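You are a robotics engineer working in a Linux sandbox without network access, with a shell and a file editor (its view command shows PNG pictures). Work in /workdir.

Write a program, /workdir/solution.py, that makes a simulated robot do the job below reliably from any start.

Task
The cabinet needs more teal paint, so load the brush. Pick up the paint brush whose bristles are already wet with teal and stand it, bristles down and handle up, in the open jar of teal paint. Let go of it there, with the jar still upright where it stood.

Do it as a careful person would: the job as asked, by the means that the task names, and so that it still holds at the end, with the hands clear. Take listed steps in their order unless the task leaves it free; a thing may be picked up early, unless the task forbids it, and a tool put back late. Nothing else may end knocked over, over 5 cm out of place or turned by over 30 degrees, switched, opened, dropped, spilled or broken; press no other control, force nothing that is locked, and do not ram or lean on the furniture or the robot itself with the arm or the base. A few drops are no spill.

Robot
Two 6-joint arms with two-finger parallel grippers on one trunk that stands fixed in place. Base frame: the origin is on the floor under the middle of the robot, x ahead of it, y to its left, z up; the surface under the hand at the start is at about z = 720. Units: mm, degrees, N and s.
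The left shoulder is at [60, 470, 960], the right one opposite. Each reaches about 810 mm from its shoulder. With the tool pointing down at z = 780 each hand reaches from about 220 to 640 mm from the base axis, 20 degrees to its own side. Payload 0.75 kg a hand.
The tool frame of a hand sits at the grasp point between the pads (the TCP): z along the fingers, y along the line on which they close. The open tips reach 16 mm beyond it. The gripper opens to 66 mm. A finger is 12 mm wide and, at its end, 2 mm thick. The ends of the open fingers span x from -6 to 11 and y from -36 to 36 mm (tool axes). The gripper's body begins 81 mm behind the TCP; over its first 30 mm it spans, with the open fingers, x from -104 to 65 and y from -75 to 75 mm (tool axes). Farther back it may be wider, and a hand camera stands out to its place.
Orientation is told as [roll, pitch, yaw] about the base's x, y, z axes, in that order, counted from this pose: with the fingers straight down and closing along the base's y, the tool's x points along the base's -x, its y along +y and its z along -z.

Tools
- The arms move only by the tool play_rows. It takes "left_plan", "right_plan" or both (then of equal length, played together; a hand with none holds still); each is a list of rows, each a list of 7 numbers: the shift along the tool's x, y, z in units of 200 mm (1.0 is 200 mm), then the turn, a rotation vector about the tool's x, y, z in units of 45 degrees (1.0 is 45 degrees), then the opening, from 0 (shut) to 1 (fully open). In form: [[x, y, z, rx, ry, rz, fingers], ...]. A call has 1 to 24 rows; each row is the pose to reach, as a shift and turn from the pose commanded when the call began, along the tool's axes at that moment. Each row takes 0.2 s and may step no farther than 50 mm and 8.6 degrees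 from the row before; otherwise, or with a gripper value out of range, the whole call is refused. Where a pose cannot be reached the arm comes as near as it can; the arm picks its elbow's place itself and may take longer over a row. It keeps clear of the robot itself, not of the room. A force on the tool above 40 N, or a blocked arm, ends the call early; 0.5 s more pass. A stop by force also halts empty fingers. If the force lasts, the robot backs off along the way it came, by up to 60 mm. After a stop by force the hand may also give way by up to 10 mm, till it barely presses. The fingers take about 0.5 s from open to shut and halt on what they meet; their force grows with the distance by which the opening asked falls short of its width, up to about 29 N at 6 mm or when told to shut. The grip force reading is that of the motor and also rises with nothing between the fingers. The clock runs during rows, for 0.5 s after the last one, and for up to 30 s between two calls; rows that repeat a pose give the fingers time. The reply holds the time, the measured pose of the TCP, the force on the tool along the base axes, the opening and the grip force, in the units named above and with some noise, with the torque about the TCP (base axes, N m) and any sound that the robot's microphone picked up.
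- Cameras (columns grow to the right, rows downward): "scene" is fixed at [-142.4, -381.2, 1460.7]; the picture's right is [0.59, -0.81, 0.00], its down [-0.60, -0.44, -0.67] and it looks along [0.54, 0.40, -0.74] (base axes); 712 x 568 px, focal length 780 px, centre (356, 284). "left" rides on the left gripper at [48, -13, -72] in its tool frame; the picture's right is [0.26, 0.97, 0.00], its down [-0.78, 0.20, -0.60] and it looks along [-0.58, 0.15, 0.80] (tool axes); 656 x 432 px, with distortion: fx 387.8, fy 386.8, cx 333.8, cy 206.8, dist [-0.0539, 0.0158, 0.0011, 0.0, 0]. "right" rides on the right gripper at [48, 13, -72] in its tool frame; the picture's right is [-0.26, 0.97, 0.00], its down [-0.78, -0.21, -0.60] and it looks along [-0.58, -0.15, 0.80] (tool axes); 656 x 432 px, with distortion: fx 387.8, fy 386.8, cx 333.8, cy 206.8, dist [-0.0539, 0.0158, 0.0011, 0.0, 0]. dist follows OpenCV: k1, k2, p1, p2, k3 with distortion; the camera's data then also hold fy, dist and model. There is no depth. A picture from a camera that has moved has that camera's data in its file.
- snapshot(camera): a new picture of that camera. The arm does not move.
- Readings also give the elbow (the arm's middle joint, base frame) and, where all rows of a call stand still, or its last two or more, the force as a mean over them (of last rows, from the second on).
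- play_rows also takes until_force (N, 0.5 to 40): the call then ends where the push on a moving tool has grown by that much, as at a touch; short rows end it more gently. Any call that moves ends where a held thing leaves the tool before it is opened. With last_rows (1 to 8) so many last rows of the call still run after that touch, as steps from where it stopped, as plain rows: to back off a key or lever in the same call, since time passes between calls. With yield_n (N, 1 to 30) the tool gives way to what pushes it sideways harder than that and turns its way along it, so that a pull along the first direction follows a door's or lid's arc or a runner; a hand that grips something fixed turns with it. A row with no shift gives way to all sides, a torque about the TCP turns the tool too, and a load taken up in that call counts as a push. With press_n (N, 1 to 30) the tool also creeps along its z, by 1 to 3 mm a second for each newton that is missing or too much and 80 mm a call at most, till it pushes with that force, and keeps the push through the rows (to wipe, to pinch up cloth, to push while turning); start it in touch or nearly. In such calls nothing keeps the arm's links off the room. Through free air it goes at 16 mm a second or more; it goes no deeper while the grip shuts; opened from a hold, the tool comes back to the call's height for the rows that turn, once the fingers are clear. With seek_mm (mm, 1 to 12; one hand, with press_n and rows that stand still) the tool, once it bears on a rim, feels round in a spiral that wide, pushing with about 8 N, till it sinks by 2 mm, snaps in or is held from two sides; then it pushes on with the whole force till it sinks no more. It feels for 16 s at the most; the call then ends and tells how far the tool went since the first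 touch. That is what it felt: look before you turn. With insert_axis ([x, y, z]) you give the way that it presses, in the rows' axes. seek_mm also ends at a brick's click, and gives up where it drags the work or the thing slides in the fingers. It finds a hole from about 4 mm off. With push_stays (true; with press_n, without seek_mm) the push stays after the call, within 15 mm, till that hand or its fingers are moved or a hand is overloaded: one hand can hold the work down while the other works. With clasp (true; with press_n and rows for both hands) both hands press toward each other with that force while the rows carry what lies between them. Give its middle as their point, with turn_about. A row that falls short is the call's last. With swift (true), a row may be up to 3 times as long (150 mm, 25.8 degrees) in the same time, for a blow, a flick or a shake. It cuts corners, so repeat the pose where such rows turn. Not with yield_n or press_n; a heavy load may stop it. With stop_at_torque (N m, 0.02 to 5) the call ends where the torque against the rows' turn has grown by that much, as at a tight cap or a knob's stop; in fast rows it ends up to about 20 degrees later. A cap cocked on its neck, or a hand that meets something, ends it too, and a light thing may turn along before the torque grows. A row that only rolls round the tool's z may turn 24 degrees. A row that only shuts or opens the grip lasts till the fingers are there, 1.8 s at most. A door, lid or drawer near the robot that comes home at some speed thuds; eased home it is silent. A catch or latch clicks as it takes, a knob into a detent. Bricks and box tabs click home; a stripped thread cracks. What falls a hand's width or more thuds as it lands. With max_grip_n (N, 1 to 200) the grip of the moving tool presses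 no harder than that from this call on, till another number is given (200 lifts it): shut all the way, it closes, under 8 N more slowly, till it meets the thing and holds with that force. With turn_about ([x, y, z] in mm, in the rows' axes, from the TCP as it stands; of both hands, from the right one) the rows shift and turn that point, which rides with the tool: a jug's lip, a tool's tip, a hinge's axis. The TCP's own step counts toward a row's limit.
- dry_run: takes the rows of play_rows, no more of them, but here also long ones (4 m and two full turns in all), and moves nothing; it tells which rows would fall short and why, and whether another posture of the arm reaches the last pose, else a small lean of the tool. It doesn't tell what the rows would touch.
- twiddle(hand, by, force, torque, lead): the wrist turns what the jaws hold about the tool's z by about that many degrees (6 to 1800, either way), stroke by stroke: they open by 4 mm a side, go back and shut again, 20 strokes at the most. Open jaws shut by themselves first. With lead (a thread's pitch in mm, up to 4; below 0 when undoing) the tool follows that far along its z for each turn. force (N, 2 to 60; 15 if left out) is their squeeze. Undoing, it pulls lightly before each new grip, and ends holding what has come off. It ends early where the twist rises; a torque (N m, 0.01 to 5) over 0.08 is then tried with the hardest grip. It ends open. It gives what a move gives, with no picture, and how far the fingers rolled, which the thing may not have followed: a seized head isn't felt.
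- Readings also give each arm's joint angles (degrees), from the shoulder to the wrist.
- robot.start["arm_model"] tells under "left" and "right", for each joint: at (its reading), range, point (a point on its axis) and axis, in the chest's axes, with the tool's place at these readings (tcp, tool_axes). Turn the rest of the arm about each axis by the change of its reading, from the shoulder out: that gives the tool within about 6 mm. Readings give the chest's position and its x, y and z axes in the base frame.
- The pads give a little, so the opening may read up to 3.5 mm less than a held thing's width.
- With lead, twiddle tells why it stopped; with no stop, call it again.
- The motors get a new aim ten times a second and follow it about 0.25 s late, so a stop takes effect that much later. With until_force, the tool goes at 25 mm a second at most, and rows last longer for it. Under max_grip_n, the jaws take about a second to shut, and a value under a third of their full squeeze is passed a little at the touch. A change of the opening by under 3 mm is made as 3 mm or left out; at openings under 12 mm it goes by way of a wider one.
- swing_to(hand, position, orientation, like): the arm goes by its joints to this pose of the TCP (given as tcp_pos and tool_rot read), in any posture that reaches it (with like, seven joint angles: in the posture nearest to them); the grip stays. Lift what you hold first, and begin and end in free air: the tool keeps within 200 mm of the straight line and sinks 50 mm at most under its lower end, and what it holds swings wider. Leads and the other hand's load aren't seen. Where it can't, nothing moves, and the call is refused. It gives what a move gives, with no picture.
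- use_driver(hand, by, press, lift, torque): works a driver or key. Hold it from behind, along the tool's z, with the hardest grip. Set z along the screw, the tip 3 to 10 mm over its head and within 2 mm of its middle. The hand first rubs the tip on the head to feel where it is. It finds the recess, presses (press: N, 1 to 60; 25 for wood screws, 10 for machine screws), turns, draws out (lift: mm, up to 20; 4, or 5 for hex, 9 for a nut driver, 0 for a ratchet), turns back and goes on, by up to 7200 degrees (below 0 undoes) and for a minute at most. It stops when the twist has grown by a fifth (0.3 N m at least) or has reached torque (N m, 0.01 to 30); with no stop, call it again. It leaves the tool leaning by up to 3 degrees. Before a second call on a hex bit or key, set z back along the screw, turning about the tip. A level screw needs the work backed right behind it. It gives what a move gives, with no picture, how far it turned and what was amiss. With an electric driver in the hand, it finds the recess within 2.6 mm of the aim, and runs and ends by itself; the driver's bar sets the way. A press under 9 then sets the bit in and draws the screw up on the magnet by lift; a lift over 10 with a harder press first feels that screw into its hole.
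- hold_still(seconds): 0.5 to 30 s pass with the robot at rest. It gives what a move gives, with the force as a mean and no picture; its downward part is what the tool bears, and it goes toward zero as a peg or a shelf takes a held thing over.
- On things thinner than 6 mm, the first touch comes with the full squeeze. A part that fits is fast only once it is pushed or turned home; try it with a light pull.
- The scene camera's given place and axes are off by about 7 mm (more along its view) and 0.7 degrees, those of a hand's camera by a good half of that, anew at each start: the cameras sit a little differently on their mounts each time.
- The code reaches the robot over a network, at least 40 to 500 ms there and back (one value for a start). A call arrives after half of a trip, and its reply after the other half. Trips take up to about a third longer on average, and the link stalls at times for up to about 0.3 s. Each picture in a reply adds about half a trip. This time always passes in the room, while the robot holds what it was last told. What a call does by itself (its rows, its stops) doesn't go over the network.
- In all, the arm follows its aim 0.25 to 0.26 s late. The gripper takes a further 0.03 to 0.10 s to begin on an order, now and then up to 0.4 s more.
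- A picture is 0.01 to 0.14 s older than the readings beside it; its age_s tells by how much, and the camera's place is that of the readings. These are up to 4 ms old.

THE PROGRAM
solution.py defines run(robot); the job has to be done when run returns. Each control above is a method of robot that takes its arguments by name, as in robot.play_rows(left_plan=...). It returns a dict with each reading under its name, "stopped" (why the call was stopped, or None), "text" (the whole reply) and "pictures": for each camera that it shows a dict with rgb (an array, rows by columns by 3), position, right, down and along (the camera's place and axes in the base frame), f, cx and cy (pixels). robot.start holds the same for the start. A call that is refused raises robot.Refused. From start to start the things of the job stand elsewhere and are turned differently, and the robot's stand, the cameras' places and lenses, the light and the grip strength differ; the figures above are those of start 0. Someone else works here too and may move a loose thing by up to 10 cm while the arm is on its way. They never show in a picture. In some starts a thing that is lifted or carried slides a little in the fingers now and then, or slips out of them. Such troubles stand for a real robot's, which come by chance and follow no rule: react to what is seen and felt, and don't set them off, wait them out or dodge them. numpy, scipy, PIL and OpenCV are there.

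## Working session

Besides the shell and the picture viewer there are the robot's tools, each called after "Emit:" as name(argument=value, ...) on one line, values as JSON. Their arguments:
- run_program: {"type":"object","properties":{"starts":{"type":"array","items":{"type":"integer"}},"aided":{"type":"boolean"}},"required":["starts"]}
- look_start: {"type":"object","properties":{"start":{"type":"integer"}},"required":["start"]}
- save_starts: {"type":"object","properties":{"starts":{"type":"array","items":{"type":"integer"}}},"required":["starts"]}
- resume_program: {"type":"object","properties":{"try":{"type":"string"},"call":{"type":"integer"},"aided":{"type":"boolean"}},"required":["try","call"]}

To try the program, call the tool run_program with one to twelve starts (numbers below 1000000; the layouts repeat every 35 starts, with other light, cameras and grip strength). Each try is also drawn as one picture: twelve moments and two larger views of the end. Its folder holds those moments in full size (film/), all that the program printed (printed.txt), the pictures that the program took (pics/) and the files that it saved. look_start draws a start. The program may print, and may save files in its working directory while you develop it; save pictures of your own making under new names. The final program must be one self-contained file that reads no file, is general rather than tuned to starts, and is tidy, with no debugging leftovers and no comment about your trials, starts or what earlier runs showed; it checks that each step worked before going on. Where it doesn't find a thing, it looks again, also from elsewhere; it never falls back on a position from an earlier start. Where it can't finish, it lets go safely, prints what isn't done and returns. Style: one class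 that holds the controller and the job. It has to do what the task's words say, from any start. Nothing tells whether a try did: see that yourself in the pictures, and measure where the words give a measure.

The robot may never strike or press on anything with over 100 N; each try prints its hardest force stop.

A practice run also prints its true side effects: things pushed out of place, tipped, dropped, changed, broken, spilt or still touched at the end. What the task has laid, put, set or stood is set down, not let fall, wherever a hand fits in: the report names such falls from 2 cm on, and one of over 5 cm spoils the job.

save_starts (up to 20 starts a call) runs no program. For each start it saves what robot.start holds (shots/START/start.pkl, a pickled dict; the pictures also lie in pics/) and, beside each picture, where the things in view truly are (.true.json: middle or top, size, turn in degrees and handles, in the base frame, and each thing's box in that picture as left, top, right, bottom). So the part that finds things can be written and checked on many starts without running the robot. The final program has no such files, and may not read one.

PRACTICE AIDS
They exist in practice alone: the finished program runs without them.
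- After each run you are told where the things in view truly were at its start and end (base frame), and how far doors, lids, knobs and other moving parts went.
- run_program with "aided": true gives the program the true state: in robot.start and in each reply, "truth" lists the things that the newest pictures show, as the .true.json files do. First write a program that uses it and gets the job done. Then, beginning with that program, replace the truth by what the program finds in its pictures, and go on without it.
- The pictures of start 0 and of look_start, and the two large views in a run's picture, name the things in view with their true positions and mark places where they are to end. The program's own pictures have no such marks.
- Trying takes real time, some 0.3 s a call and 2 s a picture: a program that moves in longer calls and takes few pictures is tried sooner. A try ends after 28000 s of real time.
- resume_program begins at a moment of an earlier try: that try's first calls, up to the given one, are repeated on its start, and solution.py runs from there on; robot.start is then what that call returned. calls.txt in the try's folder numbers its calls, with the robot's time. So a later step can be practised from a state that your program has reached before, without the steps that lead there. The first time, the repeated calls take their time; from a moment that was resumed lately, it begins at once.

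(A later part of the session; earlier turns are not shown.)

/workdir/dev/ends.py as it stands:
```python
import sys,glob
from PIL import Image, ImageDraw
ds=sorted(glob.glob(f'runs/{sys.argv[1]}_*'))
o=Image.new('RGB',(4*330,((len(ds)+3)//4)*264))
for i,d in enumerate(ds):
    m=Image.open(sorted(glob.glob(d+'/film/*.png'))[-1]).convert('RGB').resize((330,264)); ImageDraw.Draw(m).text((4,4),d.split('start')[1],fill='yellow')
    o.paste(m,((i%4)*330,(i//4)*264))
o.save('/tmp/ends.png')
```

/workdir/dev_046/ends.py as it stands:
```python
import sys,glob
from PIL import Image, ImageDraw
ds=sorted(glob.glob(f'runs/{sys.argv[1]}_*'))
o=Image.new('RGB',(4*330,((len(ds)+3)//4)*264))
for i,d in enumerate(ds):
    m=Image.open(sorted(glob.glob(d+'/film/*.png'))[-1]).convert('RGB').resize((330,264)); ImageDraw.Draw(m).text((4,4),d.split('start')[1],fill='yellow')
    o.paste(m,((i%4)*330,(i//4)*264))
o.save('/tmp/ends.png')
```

View /tmp/ends.png

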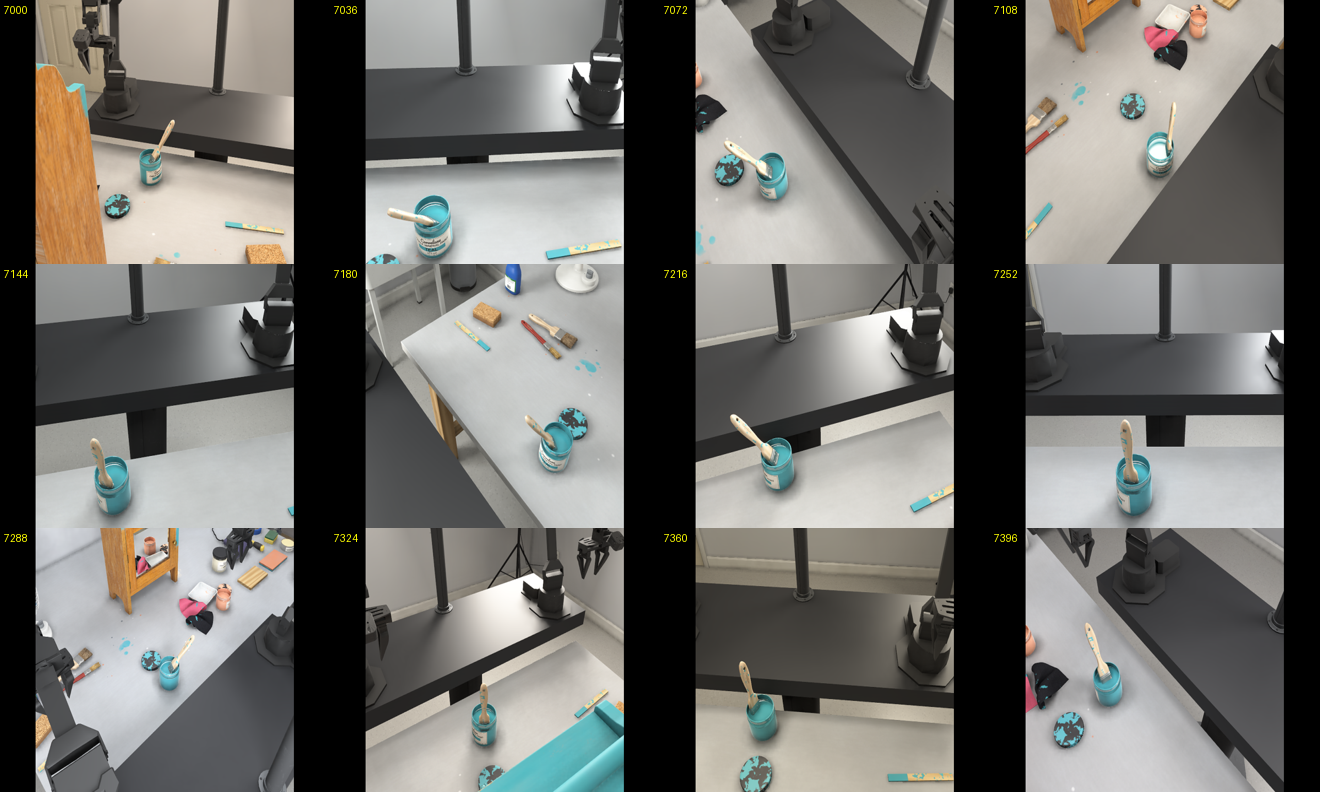

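```bash
cd /workdir && ls runs/047_start7324 && cat runs/047_start7324/printed.txt | head -40 && cut -c1-220 runs/047_start7324/calls.txt | head -80
```

```text
calls.txt
film
film.png
pics
printed.txt
solution.py
Done: the brush stands in the jar.
1 0.2 s snapshot
2 6.7 s play_rows
3 11.1 s play_rows
4 11.4 s snapshot
5 12.0 s snapshot
6 14.2 s play_rows
7 14.5 s snapshot
8 15.9 s play_rows
9 16.2 s snapshot
10 18.1 s play_rows
11 19.1 s play_rows
12 20.1 s play_rows
13 21.1 s play_rows
14 22.1 s play_rows
15 23.0 s play_rows
16 24.1 s play_rows
17 25.0 s play_rows
18 26.2 s play_rows
19 27.3 s play_rows
20 31.3 s play_rows
21 31.6 s snapshot
22 32.2 s snapshot
23 37.6 s play_rows
24 38.8 s play_rows
25 43.6 s play_rows
26 43.9 s snapshot
27 49.9 s play_rows
28 53.8 s play_rows
29 54.0 s snapshot
30 54.7 s snapshot
31 56.8 s play_rows
32 57.1 s snapshot
33 57.6 s snapshot
34 59.8 s play_rows
35 60.8 s play_rows
36 61.3 s snapshot
37 61.8 s snapshot
38 64.0 s play_rows
39 64.3 s snapshot
40 64.8 s snapshot
41 67.0 s play_rows
42 68.0 s play_rows
43 68.9 s play_rows
44 69.9 s play_rows
45 70.2 s snapshot
46 70.7 s snapshot
47 72.3 s play_rows
48 73.3 s play_rows
49 74.3 s play_rows
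50 75.3 s play_rows
51 76.3 s play_rows
52 77.2 s play_rows
53 78.6 s play_rows
54 80.7 s play_rows
55 82.6 s play_rows
56 84.2 s play_rows
57 84.5 s snapshot
58 85.0 s snapshot
59 91.1 s play_rows
60 92.1 s play_rows
61 95.3 s play_rows
62 95.6 s snapshot
```

Emit:
run_program(starts=[7432,7468,7504,7540,7576,7612,7648,7684,7720,7756,7792,7828])

```text
start 7432: the program ran to its end; ended at 118 s after 70 calls; force stops 0; side effects: none; picture: runs/048_start7432/film.png
truly, at the start (base frame, mm): wet paint brush middle [288.0, 182.0, 727.0], turned 89.0 degrees; teal paint jar middle [258.0, -71.0, 764.0], turned 125.0 degrees; teal paint jar lid middle [383.0, -125.0, 727.0], turned -90.0 degrees; used stir stick middle [348.0, 380.0, 722.0], turned -85.0 degrees; narrow paint brush middle [550.0, 182.0, 725.0], turned -94.0 degrees; sanding block middle [458.0, 410.0, 735.0], turned -75.0 degrees; wide paint brush middle [619.0, 182.0, 728.0], turned -82.0 degrees
truly, at the end (base frame, mm): wet paint brush middle [225.0, -95.0, 822.0], turned 35.0 degrees; teal paint jar middle [258.0, -73.0, 764.0], turned 125.0 degrees; used stir stick middle [348.0, 380.0, 722.0], turned -85.0 degrees; sanding block middle [458.0, 410.0, 735.0], turned -75.0 degrees; black rag middle [520.0, -407.0, 734.0], its own corners [[545.0, -401.0, 721.0], [551.0, -346.0, 721.0], [443.0, -374.0, 721.0], [524.0, -505.0, 721.0]], 42% lying open; coral paint jar middle [509.0, -589.0, 754.0], turned -50.0 degrees
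truly, parts that move: mirror door turns from 0 (shut) to 120 (open) degrees: 0 at the start, 0 to 0 on the way, 0 at the end
Done: the brush stands in the jar.

start 7468: the program ran to its end; ended at 114 s after 83 calls; force stops 0; side effects: none; picture: runs/048_start7468/film.png
truly, at the start (base frame, mm): wet paint brush middle [363.0, 181.0, 727.0], turned -177.0 degrees; teal paint jar middle [260.0, -70.0, 764.0], turned 65.0 degrees; used stir stick middle [388.0, 380.0, 722.0], turned -85.0 degrees; teal paint jar lid middle [423.0, -125.0, 727.0], turned -90.0 degrees; sanding block middle [498.0, 410.0, 735.0], turned -75.0 degrees; narrow paint brush middle [590.0, 182.0, 725.0], turned -94.0 degrees; wide paint brush middle [659.0, 182.0, 728.0], turned -82.0 degrees
truly, at the end (base frame, mm): wet paint brush middle [291.0, -52.0, 817.0], turned -145.0 degrees; teal paint jar middle [262.0, -73.0, 764.0], turned 67.0 degrees; used stir stick middle [388.0, 380.0, 722.0], turned -85.0 degrees; sanding block middle [498.0, 410.0, 735.0], turned -75.0 degrees; black rag middle [520.0, -407.0, 734.0], its own corners [[545.0, -401.0, 721.0], [551.0, -346.0, 721.0], [443.0, -374.0, 721.0], [524.0, -505.0, 721.0]], 42% lying open; coral paint jar middle [509.0, -589.0, 754.0], turned -50.0 degrees
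truly, parts that move: water mister trigger turns from 0 (shut) to 20 (open) degrees: -0 at the start, -0 to -0 on the way, -0 at the end
Setback: the brush is not under the hand.
Done: the brush stands in the jar.

start 7504: the program ran to its end; ended at 98 s after 62 calls; force stops 0; side effects: none; picture: runs/048_start7504/film.png
truly, at the start (base frame, mm): wet paint brush middle [445.0, 93.0, 727.0], turned 165.0 degrees; teal paint jar middle [414.0, -48.0, 764.0], turned -93.0 degrees; teal paint jar lid middle [500.0, -175.0, 727.0], turned -90.0 degrees; used stir stick middle [465.0, 330.0, 722.0], turned -85.0 degrees
truly, at the end (base frame, mm): wet paint brush middle [453.0, -42.0, 824.0], turned -171.0 degrees; teal paint jar middle [414.0, -48.0, 764.0], turned -93.0 degrees
The brush does not lie where the grasp was planned.
Done: the brush stands in the jar.

start 7540: the program ran to its end; ended at 115 s after 77 calls; force stops 0; side effects: none; picture: runs/048_start7540/film.png
truly, at the start (base frame, mm): wet paint brush middle [413.0, 264.0, 727.0], turned -89.0 degrees; teal paint jar middle [295.0, 47.0, 764.0], turned 127.0 degrees; teal paint jar lid middle [525.0, -35.0, 727.0], turned -90.0 degrees
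truly, at the end (base frame, mm): wet paint brush middle [333.0, 52.0, 822.0], turned -173.0 degrees; teal paint jar middle [295.0, 47.0, 764.0], turned 127.0 degrees; black rag middle [520.0, -407.0, 734.0], its own corners [[545.0, -401.0, 721.0], [551.0, -346.0, 721.0], [443.0, -374.0, 721.0], [524.0, -505.0, 721.0]], 42% lying open; used stir stick middle [490.0, 470.0, 722.0], turned -85.0 degrees; coral paint jar middle [509.0, -589.0, 754.0], turned -50.0 degrees
truly, parts that move: water mister trigger turns from 0 (shut) to 20 (open) degrees: -0 at the start, -0 to -0 on the way, -0 at the end
Setback: the brush slipped out of the fingers.
Done: the brush stands in the jar.

start 7576: the program ran to its end; ended at 99 s after 61 calls; force stops 0; side effects: none; picture: runs/048_start7576/film.png
truly, at the start (base frame, mm): wet paint brush middle [366.0, 200.0, 727.0], turned 155.0 degrees; teal paint jar middle [238.0, -124.0, 764.0], turned 117.0 degrees; teal paint jar lid middle [391.0, -75.0, 727.0], turned -90.0 degrees; used stir stick middle [356.0, 430.0, 722.0], turned -85.0 degrees; narrow paint brush middle [558.0, 232.0, 725.0], turned -94.0 degrees; sanding block middle [466.0, 460.0, 735.0], turned -75.0 degrees; wide paint brush middle [627.0, 232.0, 728.0], turned -82.0 degrees; water mister trigger middle [690.0, 469.0, 900.0], turned to -0.0 degrees (shut 0.0, open 20.0)
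truly, at the end (base frame, mm): wet paint brush middle [223.0, -152.0, 838.0], turned 62.0 degrees; teal paint jar middle [238.0, -124.0, 764.0], turned 117.0 degrees; used stir stick middle [356.0, 430.0, 722.0], turned -85.0 degrees; sanding block middle [466.0, 460.0, 735.0], turned -75.0 degrees; coral paint jar middle [459.0, -539.0, 754.0], turned -50.0 degrees; black rag middle [470.0, -357.0, 734.0], its own corners [[495.0, -351.0, 721.0], [501.0, -296.0, 721.0], [393.0, -324.0, 721.0], [474.0, -455.0, 721.0]], 42% lying open; pink rag middle [555.0, -398.0, 734.0], its own corners [[552.0, -424.0, 721.0], [498.0, -435.0, 721.0], [516.0, -324.0, 721.0], [654.0, -393.0, 721.0]], 42% lying open
truly, parts that move: water mister trigger turns from 0 (shut) to 20 (open) degrees: -0 at the start, -0 to -0 on the way, -0 at the end
Done: the brush stands in the jar.

start 7612: the program ran to its end; ended at 97 s after 69 calls; force stops 0; side effects: none; picture: runs/048_start7612/film.png
truly, at the start (base frame, mm): wet paint brush middle [388.0, 84.0, 727.0], turned 49.0 degrees; teal paint jar middle [369.0, -103.0, 764.0], turned 109.0 degrees; teal paint jar lid middle [525.0, -163.0, 727.0], turned -90.0 degrees; used stir stick middle [490.0, 342.0, 722.0], turned -85.0 degrees
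truly, at the end (base frame, mm): wet paint brush middle [362.0, -134.0, 838.0], turned 78.0 degrees; teal paint jar middle [369.0, -103.0, 764.0], turned 109.0 degrees; black rag middle [520.0, -407.0, 734.0], its own corners [[545.0, -401.0, 721.0], [551.0, -346.0, 721.0], [443.0, -374.0, 721.0], [524.0, -505.0, 721.0]], 42% lying open; coral paint jar middle [509.0, -589.0, 754.0], turned -50.0 degrees
truly, parts that move: mirror door turns from 0 (shut) to 120 (open) degrees: 0 at the start, 0 to 0 on the way, 0 at the end
Done: the brush stands in the jar.

start 7648: the program ran to its end; ended at 89 s after 75 calls; force stops 0; side effects: none; picture: runs/048_start7648/film.png
truly, at the start (base frame, mm): wet paint brush middle [383.0, 0.0, 727.0], turned 122.0 degrees; teal paint jar middle [572.0, 12.0, 764.0], turned -147.0 degrees; teal paint jar lid middle [625.0, -118.0, 727.0], turned -90.0 degrees
truly, at the end (base frame, mm): wet paint brush middle [598.0, 23.0, 838.0], turned -163.0 degrees; teal paint jar middle [573.0, 13.0, 764.0], turned -145.0 degrees
Setback: the brush has been moved under the hand.
Done: the brush stands in the jar.

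start 7684: the program ran to its end; ended at 89 s after 60 calls; force stops 0; side effects: none; picture: runs/048_start7684/film.png
truly, at the start (base frame, mm): wet paint brush middle [278.0, -16.0, 727.0], turned -136.0 degrees; teal paint jar middle [296.0, -251.0, 764.0], turned -140.0 degrees; used stir stick middle [440.0, 270.0, 722.0], turned -85.0 degrees; teal paint jar lid middle [475.0, -235.0, 727.0], turned -90.0 degrees; narrow paint brush middle [642.0, 72.0, 725.0], turned -94.0 degrees; black rag middle [470.0, -457.0, 734.0], its own corners [[495.0, -451.0, 721.0], [501.0, -396.0, 721.0], [393.0, -424.0, 721.0], [474.0, -555.0, 721.0]], 42% lying open; mirror door middle [779.0, -398.0, 971.0], turned to 0.0 degrees (shut 0.0, open 120.0); sanding block middle [550.0, 300.0, 735.0], turned -75.0 degrees; pink rag middle [556.0, -498.0, 734.0], its own corners [[552.0, -523.0, 721.0], [498.0, -535.0, 721.0], [516.0, -424.0, 721.0], [654.0, -493.0, 721.0]], 42% lying open; coral paint jar middle [459.0, -639.0, 754.0], turned -50.0 degrees; wide paint brush middle [711.0, 72.0, 728.0], turned -82.0 degrees
truly, at the end (base frame, mm): wet paint brush middle [279.0, -227.0, 838.0], turned -53.0 degrees; teal paint jar middle [296.0, -251.0, 764.0], turned -140.0 degrees; black rag middle [470.0, -457.0, 734.0], its own corners [[495.0, -451.0, 721.0], [501.0, -396.0, 721.0], [393.0, -424.0, 721.0], [474.0, -555.0, 721.0]], 42% lying open; used stir stick middle [440.0, 270.0, 722.0], turned -85.0 degrees; coral paint jar middle [459.0, -639.0, 754.0], turned -50.0 degrees; teal paint jar lid middle [475.0, -235.0, 727.0], turned -90.0 degrees; pink rag middle [556.0, -498.0, 734.0], its own corners [[552.0, -523.0, 721.0], [498.0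, -535.0, 721.0], [516.0, -424.0, 721.0], [654.0, -493.0, 721.0]], 42% lying open
truly, parts that move: mirror door turns from 0 (shut) to 120 (open) degrees: 0 at the start, 0 to 0 on the way, 0 at the end
Done: the brush stands in the jar.

start 7720: the program ran to its end; ended at 76 s after 57 calls; force stops 0; side effects: none; picture: runs/048_start7720/film.png
truly, at the start (base frame, mm): wet paint brush middle [371.0, 46.0, 727.0], turned 59.0 degrees; teal paint jar middle [258.0, -237.0, 764.0], turned -14.0 degrees; used stir stick middle [440.0, 268.0, 722.0], turned -85.0 degrees; teal paint jar lid middle [475.0, -237.0, 727.0], turned -90.0 degrees; narrow paint brush middle [642.0, 70.0, 725.0], turned -94.0 degrees; sanding block middle [550.0, 298.0, 735.0], turned -75.0 degrees
truly, at the end (base frame, mm): wet paint brush middle [244.0, -212.0, 838.0], turned -60.0 degrees; teal paint jar middle [258.0, -237.0, 764.0], turned -14.0 degrees; black rag middle [470.0, -407.0, 734.0], its own corners [[495.0, -401.0, 721.0], [501.0, -346.0, 721.0], [393.0, -374.0, 721.0], [474.0, -505.0, 721.0]], 42% lying open; coral paint jar middle [459.0, -589.0, 754.0], turned -50.0 degrees; used stir stick middle [440.0, 268.0, 722.0], turned -85.0 degrees; pink rag middle [556.0, -448.0, 734.0], its own corners [[552.0, -473.0, 721.0], [498.0, -485.0, 721.0], [516.0, -374.0, 721.0], [654.0, -443.0, 721.0]], 42% lying open; water mister trigger middle [690.0, 419.0, 900.0], turned to -0.0 degrees (shut 0.0, open 20.0); teal paint jar lid middle [475.0, -237.0, 727.0], turned -90.0 degrees; sanding block middle [550.0, 298.0, 735.0], turned -75.0 degrees
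truly, parts that move: water mister trigger turns from 0 (shut) to 20 (open) degrees: -0 at the start, -0 to -0 on the way, -0 at the end
Done: the brush stands in the jar.

start 7756: the program ran to its end; ended at 78 s after 68 calls; force stops 0; side effects: none; picture: runs/048_start7756/film.png
truly, at the start (base frame, mm): wet paint brush middle [315.0, 272.0, 727.0], turned -53.0 degrees; teal paint jar middle [287.0, -63.0, 764.0], turned -139.0 degrees; teal paint jar lid middle [475.0, -40.0, 727.0], turned -90.0 degrees
truly, at the end (base frame, mm): wet paint brush middle [273.0, -99.0, 821.0], turned 70.0 degrees; teal paint jar middle [287.0, -63.0, 764.0], turned -140.0 degrees; used stir stick middle [440.0, 465.0, 722.0], turned -85.0 degrees; coral paint jar middle [459.0, -539.0, 754.0], turned -50.0 degrees; black rag middle [470.0, -357.0, 734.0], its own corners [[495.0, -351.0, 721.0], [501.0, -296.0, 721.0], [393.0, -324.0, 721.0], [474.0, -455.0, 721.0]], 42% lying open; sanding block middle [550.0, 495.0, 735.0], turned -75.0 degrees; pink rag middle [556.0, -398.0, 734.0], its own corners [[552.0, -423.0, 721.0], [498.0, -435.0, 721.0], [516.0, -324.0, 721.0], [654.0, -393.0, 721.0]], 42% lying open
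truly, parts that move: water mister trigger turns from 0 (shut) to 20 (open) degrees: -0 at the start, -0 to -0 on the way, -0 at the end; mirror door turns from 0 (shut) to 120 (open) degrees: 0 at the start, 0 to 0 on the way, 0 at the end
Done: the brush stands in the jar.

start 7792: the program ran to its end; ended at 113 s after 82 calls; force stops 0; side effects: none; picture: runs/048_start7792/film.png
truly, at the start (base frame, mm): wet paint brush middle [286.0, -13.0, 727.0], turned 67.0 degrees; teal paint jar middle [554.0, -42.0, 764.0], turned 107.0 degrees; used stir stick middle [540.0, 336.0, 722.0], turned -85.0 degrees; teal paint jar lid middle [575.0, -169.0, 727.0], turned -90.0 degrees
truly, at the end (base frame, mm): wet paint brush middle [562.0, -4.0, 822.0], turned -102.0 degrees; teal paint jar middle [554.0, -42.0, 764.0], turned 107.0 degrees; black rag middle [570.0, -407.0, 734.0], its own corners [[595.0, -401.0, 721.0], [601.0, -346.0, 721.0], [493.0, -374.0, 721.0], [574.0, -505.0, 721.0]], 42% lying open; used stir stick middle [540.0, 336.0, 722.0], turned -85.0 degrees
truly, parts that move: mirror door turns from 0 (shut) to 120 (open) degrees: 0 at the start, 0 to 0 on the way, 0 at the end
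Setback: the brush slipped out of the fingers.
Done: the brush stands in the jar.

start 7828: the program ran to its end; ended at 103 s after 67 calls; force stops 0; side effects: none; picture: runs/048_start7828/film.png
truly, at the start (base frame, mm): wet paint brush middle [363.0, -40.0, 727.0], turned -170.0 degrees; teal paint jar middle [364.0, -237.0, 764.0], turned -25.0 degrees; black rag middle [520.0, -407.0, 734.0], its own corners [[545.0, -401.0, 721.0], [551.0, -346.0, 721.0], [443.0, -374.0, 721.0], [524.0, -505.0, 721.0]], 42% lying open; teal paint jar lid middle [525.0, -186.0, 727.0], turned -90.0 degrees; pink rag middle [606.0, -448.0, 734.0], its own corners [[602.0, -473.0, 721.0], [548.0, -485.0, 721.0], [566.0, -374.0, 721.0], [704.0, -443.0, 721.0]], 42% lying open; coral paint jar middle [509.0, -589.0, 754.0], turned -50.0 degrees; used stir stick middle [490.0, 319.0, 722.0], turned -85.0 degrees; narrow paint brush middle [692.0, 121.0, 725.0], turned -94.0 degrees
truly, at the end (base frame, mm): wet paint brush middle [393.0, -251.0, 838.0], turned 155.0 degrees; teal paint jar middle [364.0, -237.0, 764.0], turned -25.0 degrees; black rag middle [520.0, -407.0, 734.0], its own corners [[545.0, -401.0, 721.0], [551.0, -346.0, 721.0], [443.0, -374.0, 721.0], [524.0, -505.0, 721.0]], 42% lying open; used stir stick middle [490.0, 319.0, 722.0], turned -85.0 degrees; coral paint jar middle [509.0, -589.0, 754.0], turned -50.0 degrees
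Setback: the brush is not under the hand.
Done: the brush stands in the jar.
```

Emit:
run_program(starts=[7864,7900,7936,7972,8008,8044,8080,8116,8152,8188,8224,8260])

```text
start 7864: the program ran to its end; ended at 111 s after 74 calls; force stops 0; side effects: none; picture: runs/049_start7864/film.png
truly, at the start (base frame, mm): wet paint brush middle [359.0, 158.0, 727.0], turned 144.0 degrees; teal paint jar middle [265.0, -43.0, 764.0], turned 74.0 degrees; teal paint jar lid middle [475.0, -97.0, 727.0], turned -90.0 degrees; used stir stick middle [440.0, 408.0, 722.0], turned -85.0 degrees; water mister trigger middle [690.0, 369.0, 900.0], turned to -0.0 degrees (shut 0.0, open 20.0)
truly, at the end (base frame, mm): wet paint brush middle [255.0, -81.0, 822.0], turned 74.0 degrees; teal paint jar middle [265.0, -43.0, 764.0], turned 74.0 degrees; black rag middle [470.0, -457.0, 734.0], its own corners [[495.0, -451.0, 721.0], [501.0, -396.0, 721.0], [393.0, -424.0, 721.0], [474.0, -555.0, 721.0]], 42% lying open; used stir stick middle [440.0, 408.0, 722.0], turned -85.0 degrees; coral paint jar middle [459.0, -639.0, 754.0], turned -50.0 degrees; pink rag middle [555.0, -498.0, 734.0], its own corners [[552.0, -524.0, 721.0], [498.0, -535.0, 721.0], [516.0, -424.0, 721.0], [654.0, -493.0, 721.0]], 42% lying open
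truly, parts that move: water mister trigger turns from 0 (shut) to 20 (open) degrees: -0 at the start, -0 to -0 on the way, -0 at the end; mirror door turns from 0 (shut) to 120 (open) degrees: 0 at the start, 0 to 0 on the way, 0 at the end
Setback: the jar is not where it was seen before.
Setback: the jar is not where it was seen before.
Done: the brush stands in the jar.

start 7900: the program ran to its end; ended at 116 s after 80 calls; force stops 0; side effects: none; picture: runs/049_start7900/film.png
truly, at the start (base frame, mm): wet paint brush middle [384.0, 63.0, 727.0], turned 37.0 degrees; teal paint jar middle [343.0, -134.0, 764.0], turned -91.0 degrees; teal paint jar lid middle [527.0, -125.0, 727.0], turned -90.0 degrees; used stir stick middle [492.0, 380.0, 722.0], turned -85.0 degrees
truly, at the end (base frame, mm): wet paint brush middle [320.0, -100.0, 823.0], turned -55.0 degrees; teal paint jar middle [343.0, -132.0, 764.0], turned -90.0 degrees; black rag middle [470.0, -407.0, 734.0], its own corners [[495.0, -401.0, 721.0], [501.0, -346.0, 721.0], [393.0, -374.0, 721.0], [474.0, -505.0, 721.0]], 42% lying open; used stir stick middle [492.0, 380.0, 722.0], turned -85.0 degrees; coral paint jar middle [459.0, -589.0, 754.0], turned -50.0 degrees; pink rag middle [555.0, -448.0, 734.0], its own corners [[552.0, -474.0, 721.0], [498.0, -485.0, 721.0], [516.0, -374.0, 721.0], [654.0, -443.0, 721.0]], 42% lying open
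truly, parts that move: mirror door turns from 0 (shut) to 120 (open) degrees: 0 at the start, 0 to 0 on the way, 0 at the end
Done: the brush stands in the jar.

start 7936: the program ran to its end; ended at 123 s after 68 calls; force stops 0; side effects: none; picture: runs/049_start7936/film.png
truly, at the start (base frame, mm): wet paint brush middle [248.0, 177.0, 727.0], turned -65.0 degrees; teal paint jar middle [307.0, -43.0, 764.0], turned -135.0 degrees; teal paint jar lid middle [475.0, -70.0, 727.0], turned -90.0 degrees; used stir stick middle [440.0, 435.0, 722.0], turned -85.0 degrees; water mister trigger middle [690.0, 419.0, 900.0], turned to -0.0 degrees (shut 0.0, open 20.0); narrow paint brush middle [642.0, 237.0, 725.0], turned -94.0 degrees; sanding block middle [550.0, 465.0, 735.0], turned -75.0 degrees; black rag middle [470.0, -407.0, 734.0], its own corners [[495.0, -401.0, 721.0], [501.0, -346.0, 721.0], [393.0, -374.0, 721.0], [474.0, -505.0, 721.0]], 42% lying open; water mister middle [690.0, 450.0, 832.0], turned 90.0 degrees; wide paint brush middle [711.0, 237.0, 728.0], turned -82.0 degrees
truly, at the end (base frame, mm): wet paint brush middle [290.0, -78.0, 823.0], turned 65.0 degrees; teal paint jar middle [307.0, -43.0, 764.0], turned -135.0 degrees; used stir stick middle [440.0, 435.0, 722.0], turned -85.0 degrees; black rag middle [470.0, -407.0, 734.0], its own corners [[495.0, -401.0, 721.0], [501.0, -346.0, 721.0], [393.0, -374.0, 721.0], [474.0, -505.0, 721.0]], 42% lying open; coral paint jar middle [459.0, -589.0, 754.0], turned -50.0 degrees; water mister trigger middle [690.0, 419.0, 900.0], turned to -0.0 degrees (shut 0.0, open 20.0); sanding block middle [550.0, 465.0, 735.0], turned -75.0 degrees; pink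 rag middle [556.0, -448.0, 734.0], its own corners [[552.0, -473.0, 721.0], [498.0, -485.0, 721.0], [516.0, -374.0, 721.0], [654.0, -443.0, 721.0]], 42% lying open
truly, parts that move: water mister trigger turns from 0 (shut) to 20 (open) degrees: -0 at the start, -0 to -0 on the way, -0 at the end; mirror door turns from 0 (shut) to 120 (open) degrees: 0 at the start, 0 to 0 on the way, 0 at the end
Setback: the brush is not under the hand.
Done: the brush stands in the jar.

start 7972: the program ran to its end; ended at 85 s after 59 calls; force stops 0; side effects: none; picture: runs/049_start7972/film.png
truly, at the start (base frame, mm): wet paint brush middle [364.0, 120.0, 727.0], turned -106.0 degrees; teal paint jar middle [350.0, -126.0, 764.0], turned -138.0 degrees; teal paint jar lid middle [575.0, -155.0, 727.0], turned -90.0 degrees; black rag middle [570.0, -407.0, 734.0], its own corners [[595.0, -401.0, 721.0], [601.0, -346.0, 721.0], [493.0, -374.0, 721.0], [574.0, -505.0, 721.0]], 42% lying open
truly, at the end (base frame, mm): wet paint brush middle [376.0, -141.0, 838.0], turned 149.0 degrees; teal paint jar middle [350.0, -126.0, 764.0], turned -138.0 degrees; black rag middle [570.0, -407.0, 734.0], its own corners [[595.0, -401.0, 721.0], [601.0, -346.0, 721.0], [493.0, -374.0, 721.0], [574.0, -505.0, 721.0]], 42% lying open; coral paint jar middle [559.0, -589.0, 754.0], turned -50.0 degrees
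truly, parts that move: mirror door turns from 0 (shut) to 120 (open) degrees: 0 at the start, 0 to 0 on the way, 0 at the end
Done: the brush stands in the jar.

start 8008: the program ran to its end; ended at 80 s after 57 calls; force stops 0; side effects: none; picture: runs/049_start8008/film.png
truly, at the start (base frame, mm): wet paint brush middle [412.0, 120.0, 727.0], turned -140.0 degrees; teal paint jar middle [461.0, -87.0, 764.0], turned -140.0 degrees
truly, at the end (base frame, mm): wet paint brush middle [496.0, -104.0, 823.0], turned 155.0 degrees; teal paint jar middle [461.0, -87.0, 764.0], turned -140.0 degrees
truly, parts that move: mirror door turns from 0 (shut) to 120 (open) degrees: 0 at the start, 0 to 0 on the way, 0 at the end
Done: the brush stands in the jar.

start 8044: the program ran to its end; ended at 95 s after 57 calls; force stops 0; side effects: none; picture: runs/049_start8044/film.png
truly, at the start (base frame, mm): wet paint brush middle [310.0, 10.0, 727.0], turned -83.0 degrees; teal paint jar middle [343.0, -214.0, 764.0], turned -158.0 degrees; teal paint jar lid middle [525.0, -217.0, 727.0], turned -90.0 degrees; black rag middle [520.0, -407.0, 734.0], its own corners [[545.0, -401.0, 721.0], [551.0, -346.0, 721.0], [443.0, -374.0, 721.0], [524.0, -505.0, 721.0]], 42% lying open; coral paint jar middle [509.0, -589.0, 754.0], turned -50.0 degrees; used stir stick middle [490.0, 288.0, 722.0], turned -85.0 degrees; pink rag middle [605.0, -448.0, 734.0], its own corners [[602.0, -474.0, 721.0], [548.0, -485.0, 721.0], [566.0, -374.0, 721.0], [704.0, -443.0, 721.0]], 42% lying open; narrow paint brush middle [692.0, 90.0, 725.0], turned -94.0 degrees
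truly, at the end (base frame, mm): wet paint brush middle [327.0, -188.0, 838.0], turned -58.0 degrees; teal paint jar middle [343.0, -214.0, 764.0], turned -158.0 degrees; black rag middle [520.0, -407.0, 734.0], its own corners [[545.0, -401.0, 721.0], [551.0, -346.0, 721.0], [443.0, -374.0, 721.0], [524.0, -505.0, 721.0]], 42% lying open; coral paint jar middle [509.0, -589.0, 754.0], turned -50.0 degrees
Done: the brush stands in the jar.

start 8080: the program ran to its end; ended at 80 s after 64 calls; force stops 0; side effects: none; picture: runs/049_start8080/film.png
truly, at the start (base frame, mm): wet paint brush middle [462.0, 235.0, 727.0], turned 168.0 degrees; teal paint jar middle [366.0, -25.0, 764.0], turned 171.0 degrees; teal paint jar lid middle [532.0, -125.0, 727.0], turned -90.0 degrees; used stir stick middle [497.0, 380.0, 722.0], turned -85.0 degrees; water mister trigger middle [690.0, 419.0, 900.0], turned to -0.0 degrees (shut 0.0, open 20.0); sanding block middle [607.0, 410.0, 735.0], turned -75.0 degrees; water mister middle [690.0, 450.0, 832.0], turned 90.0 degrees
truly, at the end (base frame, mm): wet paint brush middle [396.0, -24.0, 838.0], turned -174.0 degrees; teal paint jar middle [367.0, -27.0, 764.0], turned 172.0 degrees; black rag middle [470.0, -407.0, 734.0], its own corners [[495.0, -401.0, 721.0], [501.0, -346.0, 721.0], [393.0, -374.0, 721.0], [474.0, -505.0, 721.0]], 42% lying open; coral paint jar middle [459.0, -589.0, 754.0], turned -50.0 degrees; used stir stick middle [497.0, 380.0, 722.0], turned -85.0 degrees; pink rag middle [556.0, -448.0, 734.0], its own corners [[552.0, -473.0, 721.0], [498.0, -485.0, 721.0], [516.0, -374.0, 721.0], [654.0, -443.0, 721.0]], 42% lying open
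truly, parts that move: water mister trigger turns from 0 (shut) to 20 (open) degrees: -0 at the start, -0 to -0 on the way, -0 at the end; mirror door turns from 0 (shut) to 120 (open) degrees: 0 at the start, 0 to 0 on the way, 0 at the end
Done: the brush stands in the jar.

start 8116: the program ran to its end; ended at 95 s after 74 calls; force stops 0; side effects: none; picture: runs/049_start8116/film.png
truly, at the start (base frame, mm): wet paint brush middle [296.0, 144.0, 727.0], turned 72.0 degrees; teal paint jar middle [274.0, -202.0, 764.0], turned -14.0 degrees; teal paint jar lid middle [475.0, -134.0, 727.0], turned -90.0 degrees
truly, at the end (base frame, mm): wet paint brush middle [247.0, -172.0, 824.0], turned -47.0 degrees; teal paint jar middle [274.0, -202.0, 764.0], turned -15.0 degrees; coral paint jar middle [459.0, -539.0, 754.0], turned -50.0 degrees; black rag middle [470.0, -357.0, 734.0], its own corners [[495.0, -351.0, 721.0], [501.0, -296.0, 721.0], [393.0, -324.0, 721.0], [474.0, -455.0, 721.0]], 42% lying open; pink rag middle [555.0, -398.0, 734.0], its own corners [[552.0, -424.0, 721.0], [498.0, -435.0, 721.0], [516.0, -324.0, 721.0], [654.0, -393.0, 721.0]], 42% lying open
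Done: the brush stands in the jar.

start 8152: the program ran to its end; ended at 92 s after 68 calls; force stops 0; side effects: none; picture: runs/049_start8152/film.png
truly, at the start (base frame, mm): wet paint brush middle [311.0, 222.0, 727.0], turned 136.0 degrees; teal paint jar middle [386.0, 31.0, 764.0], turned -35.0 degrees; narrow paint brush middle [434.0, 474.0, 725.0], turned -49.0 degrees; teal paint jar lid middle [533.0, 139.0, 727.0], turned -45.0 degrees; wide paint brush middle [483.0, 522.0, 728.0], turned -37.0 degrees; sanding block middle [208.0, 570.0, 735.0], turned -30.0 degrees; black rag middle [655.0, 10.0, 734.0], its own corners [[669.0, 32.0, 721.0], [634.0, 75.0, 721.0], [578.0, -22.0, 721.0], [728.0, -57.0, 721.0]], 42% lying open
truly, at the end (base frame, mm): wet paint brush middle [364.0, -1.0, 822.0], turned 56.0 degrees; teal paint jar middle [385.0, 31.0, 764.0], turned -35.0 degrees; narrow paint brush middle [434.0, 474.0, 725.0], turned -49.0 degrees; wide paint brush middle [483.0, 522.0, 728.0], turned -37.0 degrees
truly, parts that move: water mister trigger turns from 0 (shut) to 20 (open) degrees: -0 at the start, -0 to -0 on the way, -0 at the end
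Setback: the brush has been moved under the hand.
Done: the brush stands in the jar.

start 8188: the program ran to its end; ended at 279 s after 184 calls; force stops 5, the hardest at 48 N; side effects: brush is still touched; picture: runs/049_start8188/film.png
truly, at the start (base frame, mm): wet paint brush middle [250.0, 183.0, 727.0], turned -10.0 degrees; teal paint jar middle [366.0, -79.0, 764.0], turned 91.0 degrees; teal paint jar lid middle [475.0, -38.0, 727.0], turned -90.0 degrees; used stir stick middle [440.0, 467.0, 722.0], turned -85.0 degrees; water mister trigger middle [690.0, 419.0, 900.0], turned to -0.0 degrees (shut 0.0, open 20.0); black rag middle [470.0, -407.0, 734.0], its own corners [[495.0, -401.0, 721.0], [501.0, -346.0, 721.0], [393.0, -374.0, 721.0], [474.0, -505.0, 721.0]], 42% lying open
truly, at the end (base frame, mm): wet paint brush middle [362.0, 165.0, 727.0], turned 160.0 degrees; teal paint jar middle [366.0, -79.0, 764.0], turned 91.0 degrees; teal paint jar lid middle [475.0, -38.0, 727.0], turned -90.0 degrees; used stir stick middle [440.0, 467.0, 722.0], turned -85.0 degrees; sanding block middle [550.0, 497.0, 735.0], turned -75.0 degrees; black rag middle [470.0, -407.0, 734.0], its own corners [[495.0, -401.0, 721.0], [501.0, -346.0, 721.0], [393.0, -374.0, 721.0], [474.0, -505.0, 721.0]], 42% lying open; coral paint jar middle [459.0, -589.0, 754.0], turned -50.0 degrees; pink rag middle [556.0, -448.0, 734.0], its own corners [[552.0, -473.0, 721.0], [498.0, -485.0, 721.0], [516.0, -374.0, 721.0], [654.0, -443.0, 721.0]], 42% lying open
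truly, parts that move: water mister trigger turns from 0 (shut) to 20 (open) degrees: -0 at the start, -0 to -0 on the way, -0 at the end
Moving the brush to where it can be taken by its neck.
Setback: the brush is not under the hand.
Setback: the brush slipped out of the fingers.
The brush has turned in the fingers.
Setback: something is in the left hand's way.
Setback: the left arm did not get through (stopped in row 1 (left hand): the force on the tool passed its limit at 45 N (the readings are from after the stop); the commanded pose is now the measured one).
Setback: something is in the left hand's way.
Setback: something is in the left hand's way.
Setback: the left arm did not get through (stopped in row 1 (left hand): the force on the tool passed its limit at 48 N (the readings are from after the stop); the commanded pose is now the measured one).
Setback: something is in the left hand's way.
Setback: something is in the left hand's way.
Setback: the left arm did not get through (stopped in row 1 (left hand): the force on the tool passed its limit at 40 N (the readings are from after the stop); the commanded pose is now the measured one).
Setback: something is in the left hand's way.
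Setback: the left arm did not get through (stopped in row 1 (left hand): the force on the tool passed its limit at 47 N (the readings are from after the stop); the commanded pose is now the measured one).
Setback: something is in the left hand's way.
Setback: the left arm did not get through (stopped in row 1 (left hand): the force on the tool passed its limit at 40 N (the readings are from after the stop); the commanded pose is now the measured one).
Setback: something is in the left hand's way.
Not done: the brush is not seen standing in the jar.

start 8224: the program ran to its end; ended at 93 s after 65 calls; force stops 0; side effects: none; picture: runs/049_start8224/film.png
truly, at the start (base frame, mm): wet paint brush middle [373.0, 105.0, 727.0], turned -156.0 degrees; teal paint jar middle [349.0, -96.0, 764.0], turned -77.0 degrees; teal paint jar lid middle [520.0, -125.0, 727.0], turned -90.0 degrees; black rag middle [470.0, -407.0, 734.0], its own corners [[495.0, -401.0, 721.0], [501.0, -346.0, 721.0], [393.0, -374.0, 721.0], [474.0, -505.0, 721.0]], 42% lying open; used stir stick middle [485.0, 380.0, 722.0], turned -85.0 degrees
truly, at the end (base frame, mm): wet paint brush middle [370.0, -100.0, 838.0], turned 171.0 degrees; teal paint jar middle [349.0, -96.0, 764.0], turned -77.0 degrees; black rag middle [470.0, -407.0, 734.0], its own corners [[495.0, -401.0, 721.0], [501.0, -346.0, 721.0], [393.0, -374.0, 721.0], [474.0, -505.0, 721.0]], 42% lying open; coral paint jar middle [459.0, -589.0, 754.0], turned -50.0 degrees; used stir stick middle [485.0, 380.0, 722.0], turned -85.0 degrees; pink rag middle [555.0, -448.0, 734.0], its own corners [[552.0, -474.0, 721.0], [498.0, -485.0, 721.0], [516.0, -374.0, 721.0], [654.0, -443.0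, 721.0]], 42% lying open
truly, parts that move: mirror door turns from 0 (shut) to 120 (open) degrees: 0 at the start, 0 to 0 on the way, 0 at the end; water mister trigger turns from 0 (shut) to 20 (open) degrees: -0 at the start, -0 to -0 on the way, -0 at the end
Done: the brush stands in the jar.

start 8260: the program ran to its end; ended at 171 s after 110 calls; force stops 0; side effects: none; picture: runs/049_start8260/film.png
truly, at the start (base frame, mm): wet paint brush middle [369.0, -6.0, 727.0], turned 30.0 degrees; teal paint jar middle [306.0, -229.0, 764.0], turned 160.0 degrees; used stir stick middle [440.0, 193.0, 722.0], turned -85.0 degrees; black rag middle [470.0, -457.0, 734.0], its own corners [[495.0, -451.0, 721.0], [501.0, -396.0, 721.0], [393.0, -424.0, 721.0], [474.0, -555.0, 721.0]], 42% lying open; teal paint jar lid middle [475.0, -312.0, 727.0], turned -90.0 degrees; sanding block middle [550.0, 223.0, 735.0], turned -75.0 degrees; pink rag middle [555.0, -498.0, 734.0], its own corners [[552.0, -524.0, 721.0], [498.0, -535.0, 721.0], [516.0, -424.0, 721.0], [654.0, -493.0, 721.0]], 42% lying open; narrow paint brush middle [642.0, -5.0, 725.0], turned -94.0 degrees; coral paint jar middle [459.0, -639.0, 754.0], turned -50.0 degrees; mirror door middle [779.0, -398.0, 971.0], turned to 0.0 degrees (shut 0.0, open 120.0); white paint tray middle [581.0, -607.0, 730.0], turned -81.0 degrees; wide paint brush middle [711.0, -5.0, 728.0], turned -82.0 degrees
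truly, at the end (base frame, mm): wet paint brush middle [291.0, -212.0, 838.0], turned -45.0 degrees; teal paint jar middle [306.0, -229.0, 764.0], turned 160.0 degrees; black rag middle [470.0, -457.0, 734.0], its own corners [[495.0, -451.0, 721.0], [501.0, -396.0, 721.0], [393.0, -424.0, 721.0], [474.0, -555.0, 721.0]], 42% lying open; teal paint jar lid middle [475.0, -312.0, 727.0], turned -90.0 degrees; coral paint jar middle [459.0, -639.0, 754.0], turned -50.0 degrees; pink rag middle [555.0, -498.0, 734.0], its own corners [[552.0, -524.0, 721.0], [498.0, -535.0, 721.0], [516.0, -424.0, 721.0], [654.0, -493.0, 721.0]], 42% lying open
truly, parts that move: mirror door turns from 0 (shut) to 120 (open) degrees: 0 at the start, 0 to 0 on the way, 0 at the end
Setback: the brush slipped out of the fingers.
Setback: the brush slipped out of the fingers.
Done: the brush stands in the jar.
```

```bash
cd /workdir && python3 dev/ends.py 048 && cp /tmp/ends.png /tmp/ends048.png
```

```text
(no output)
```

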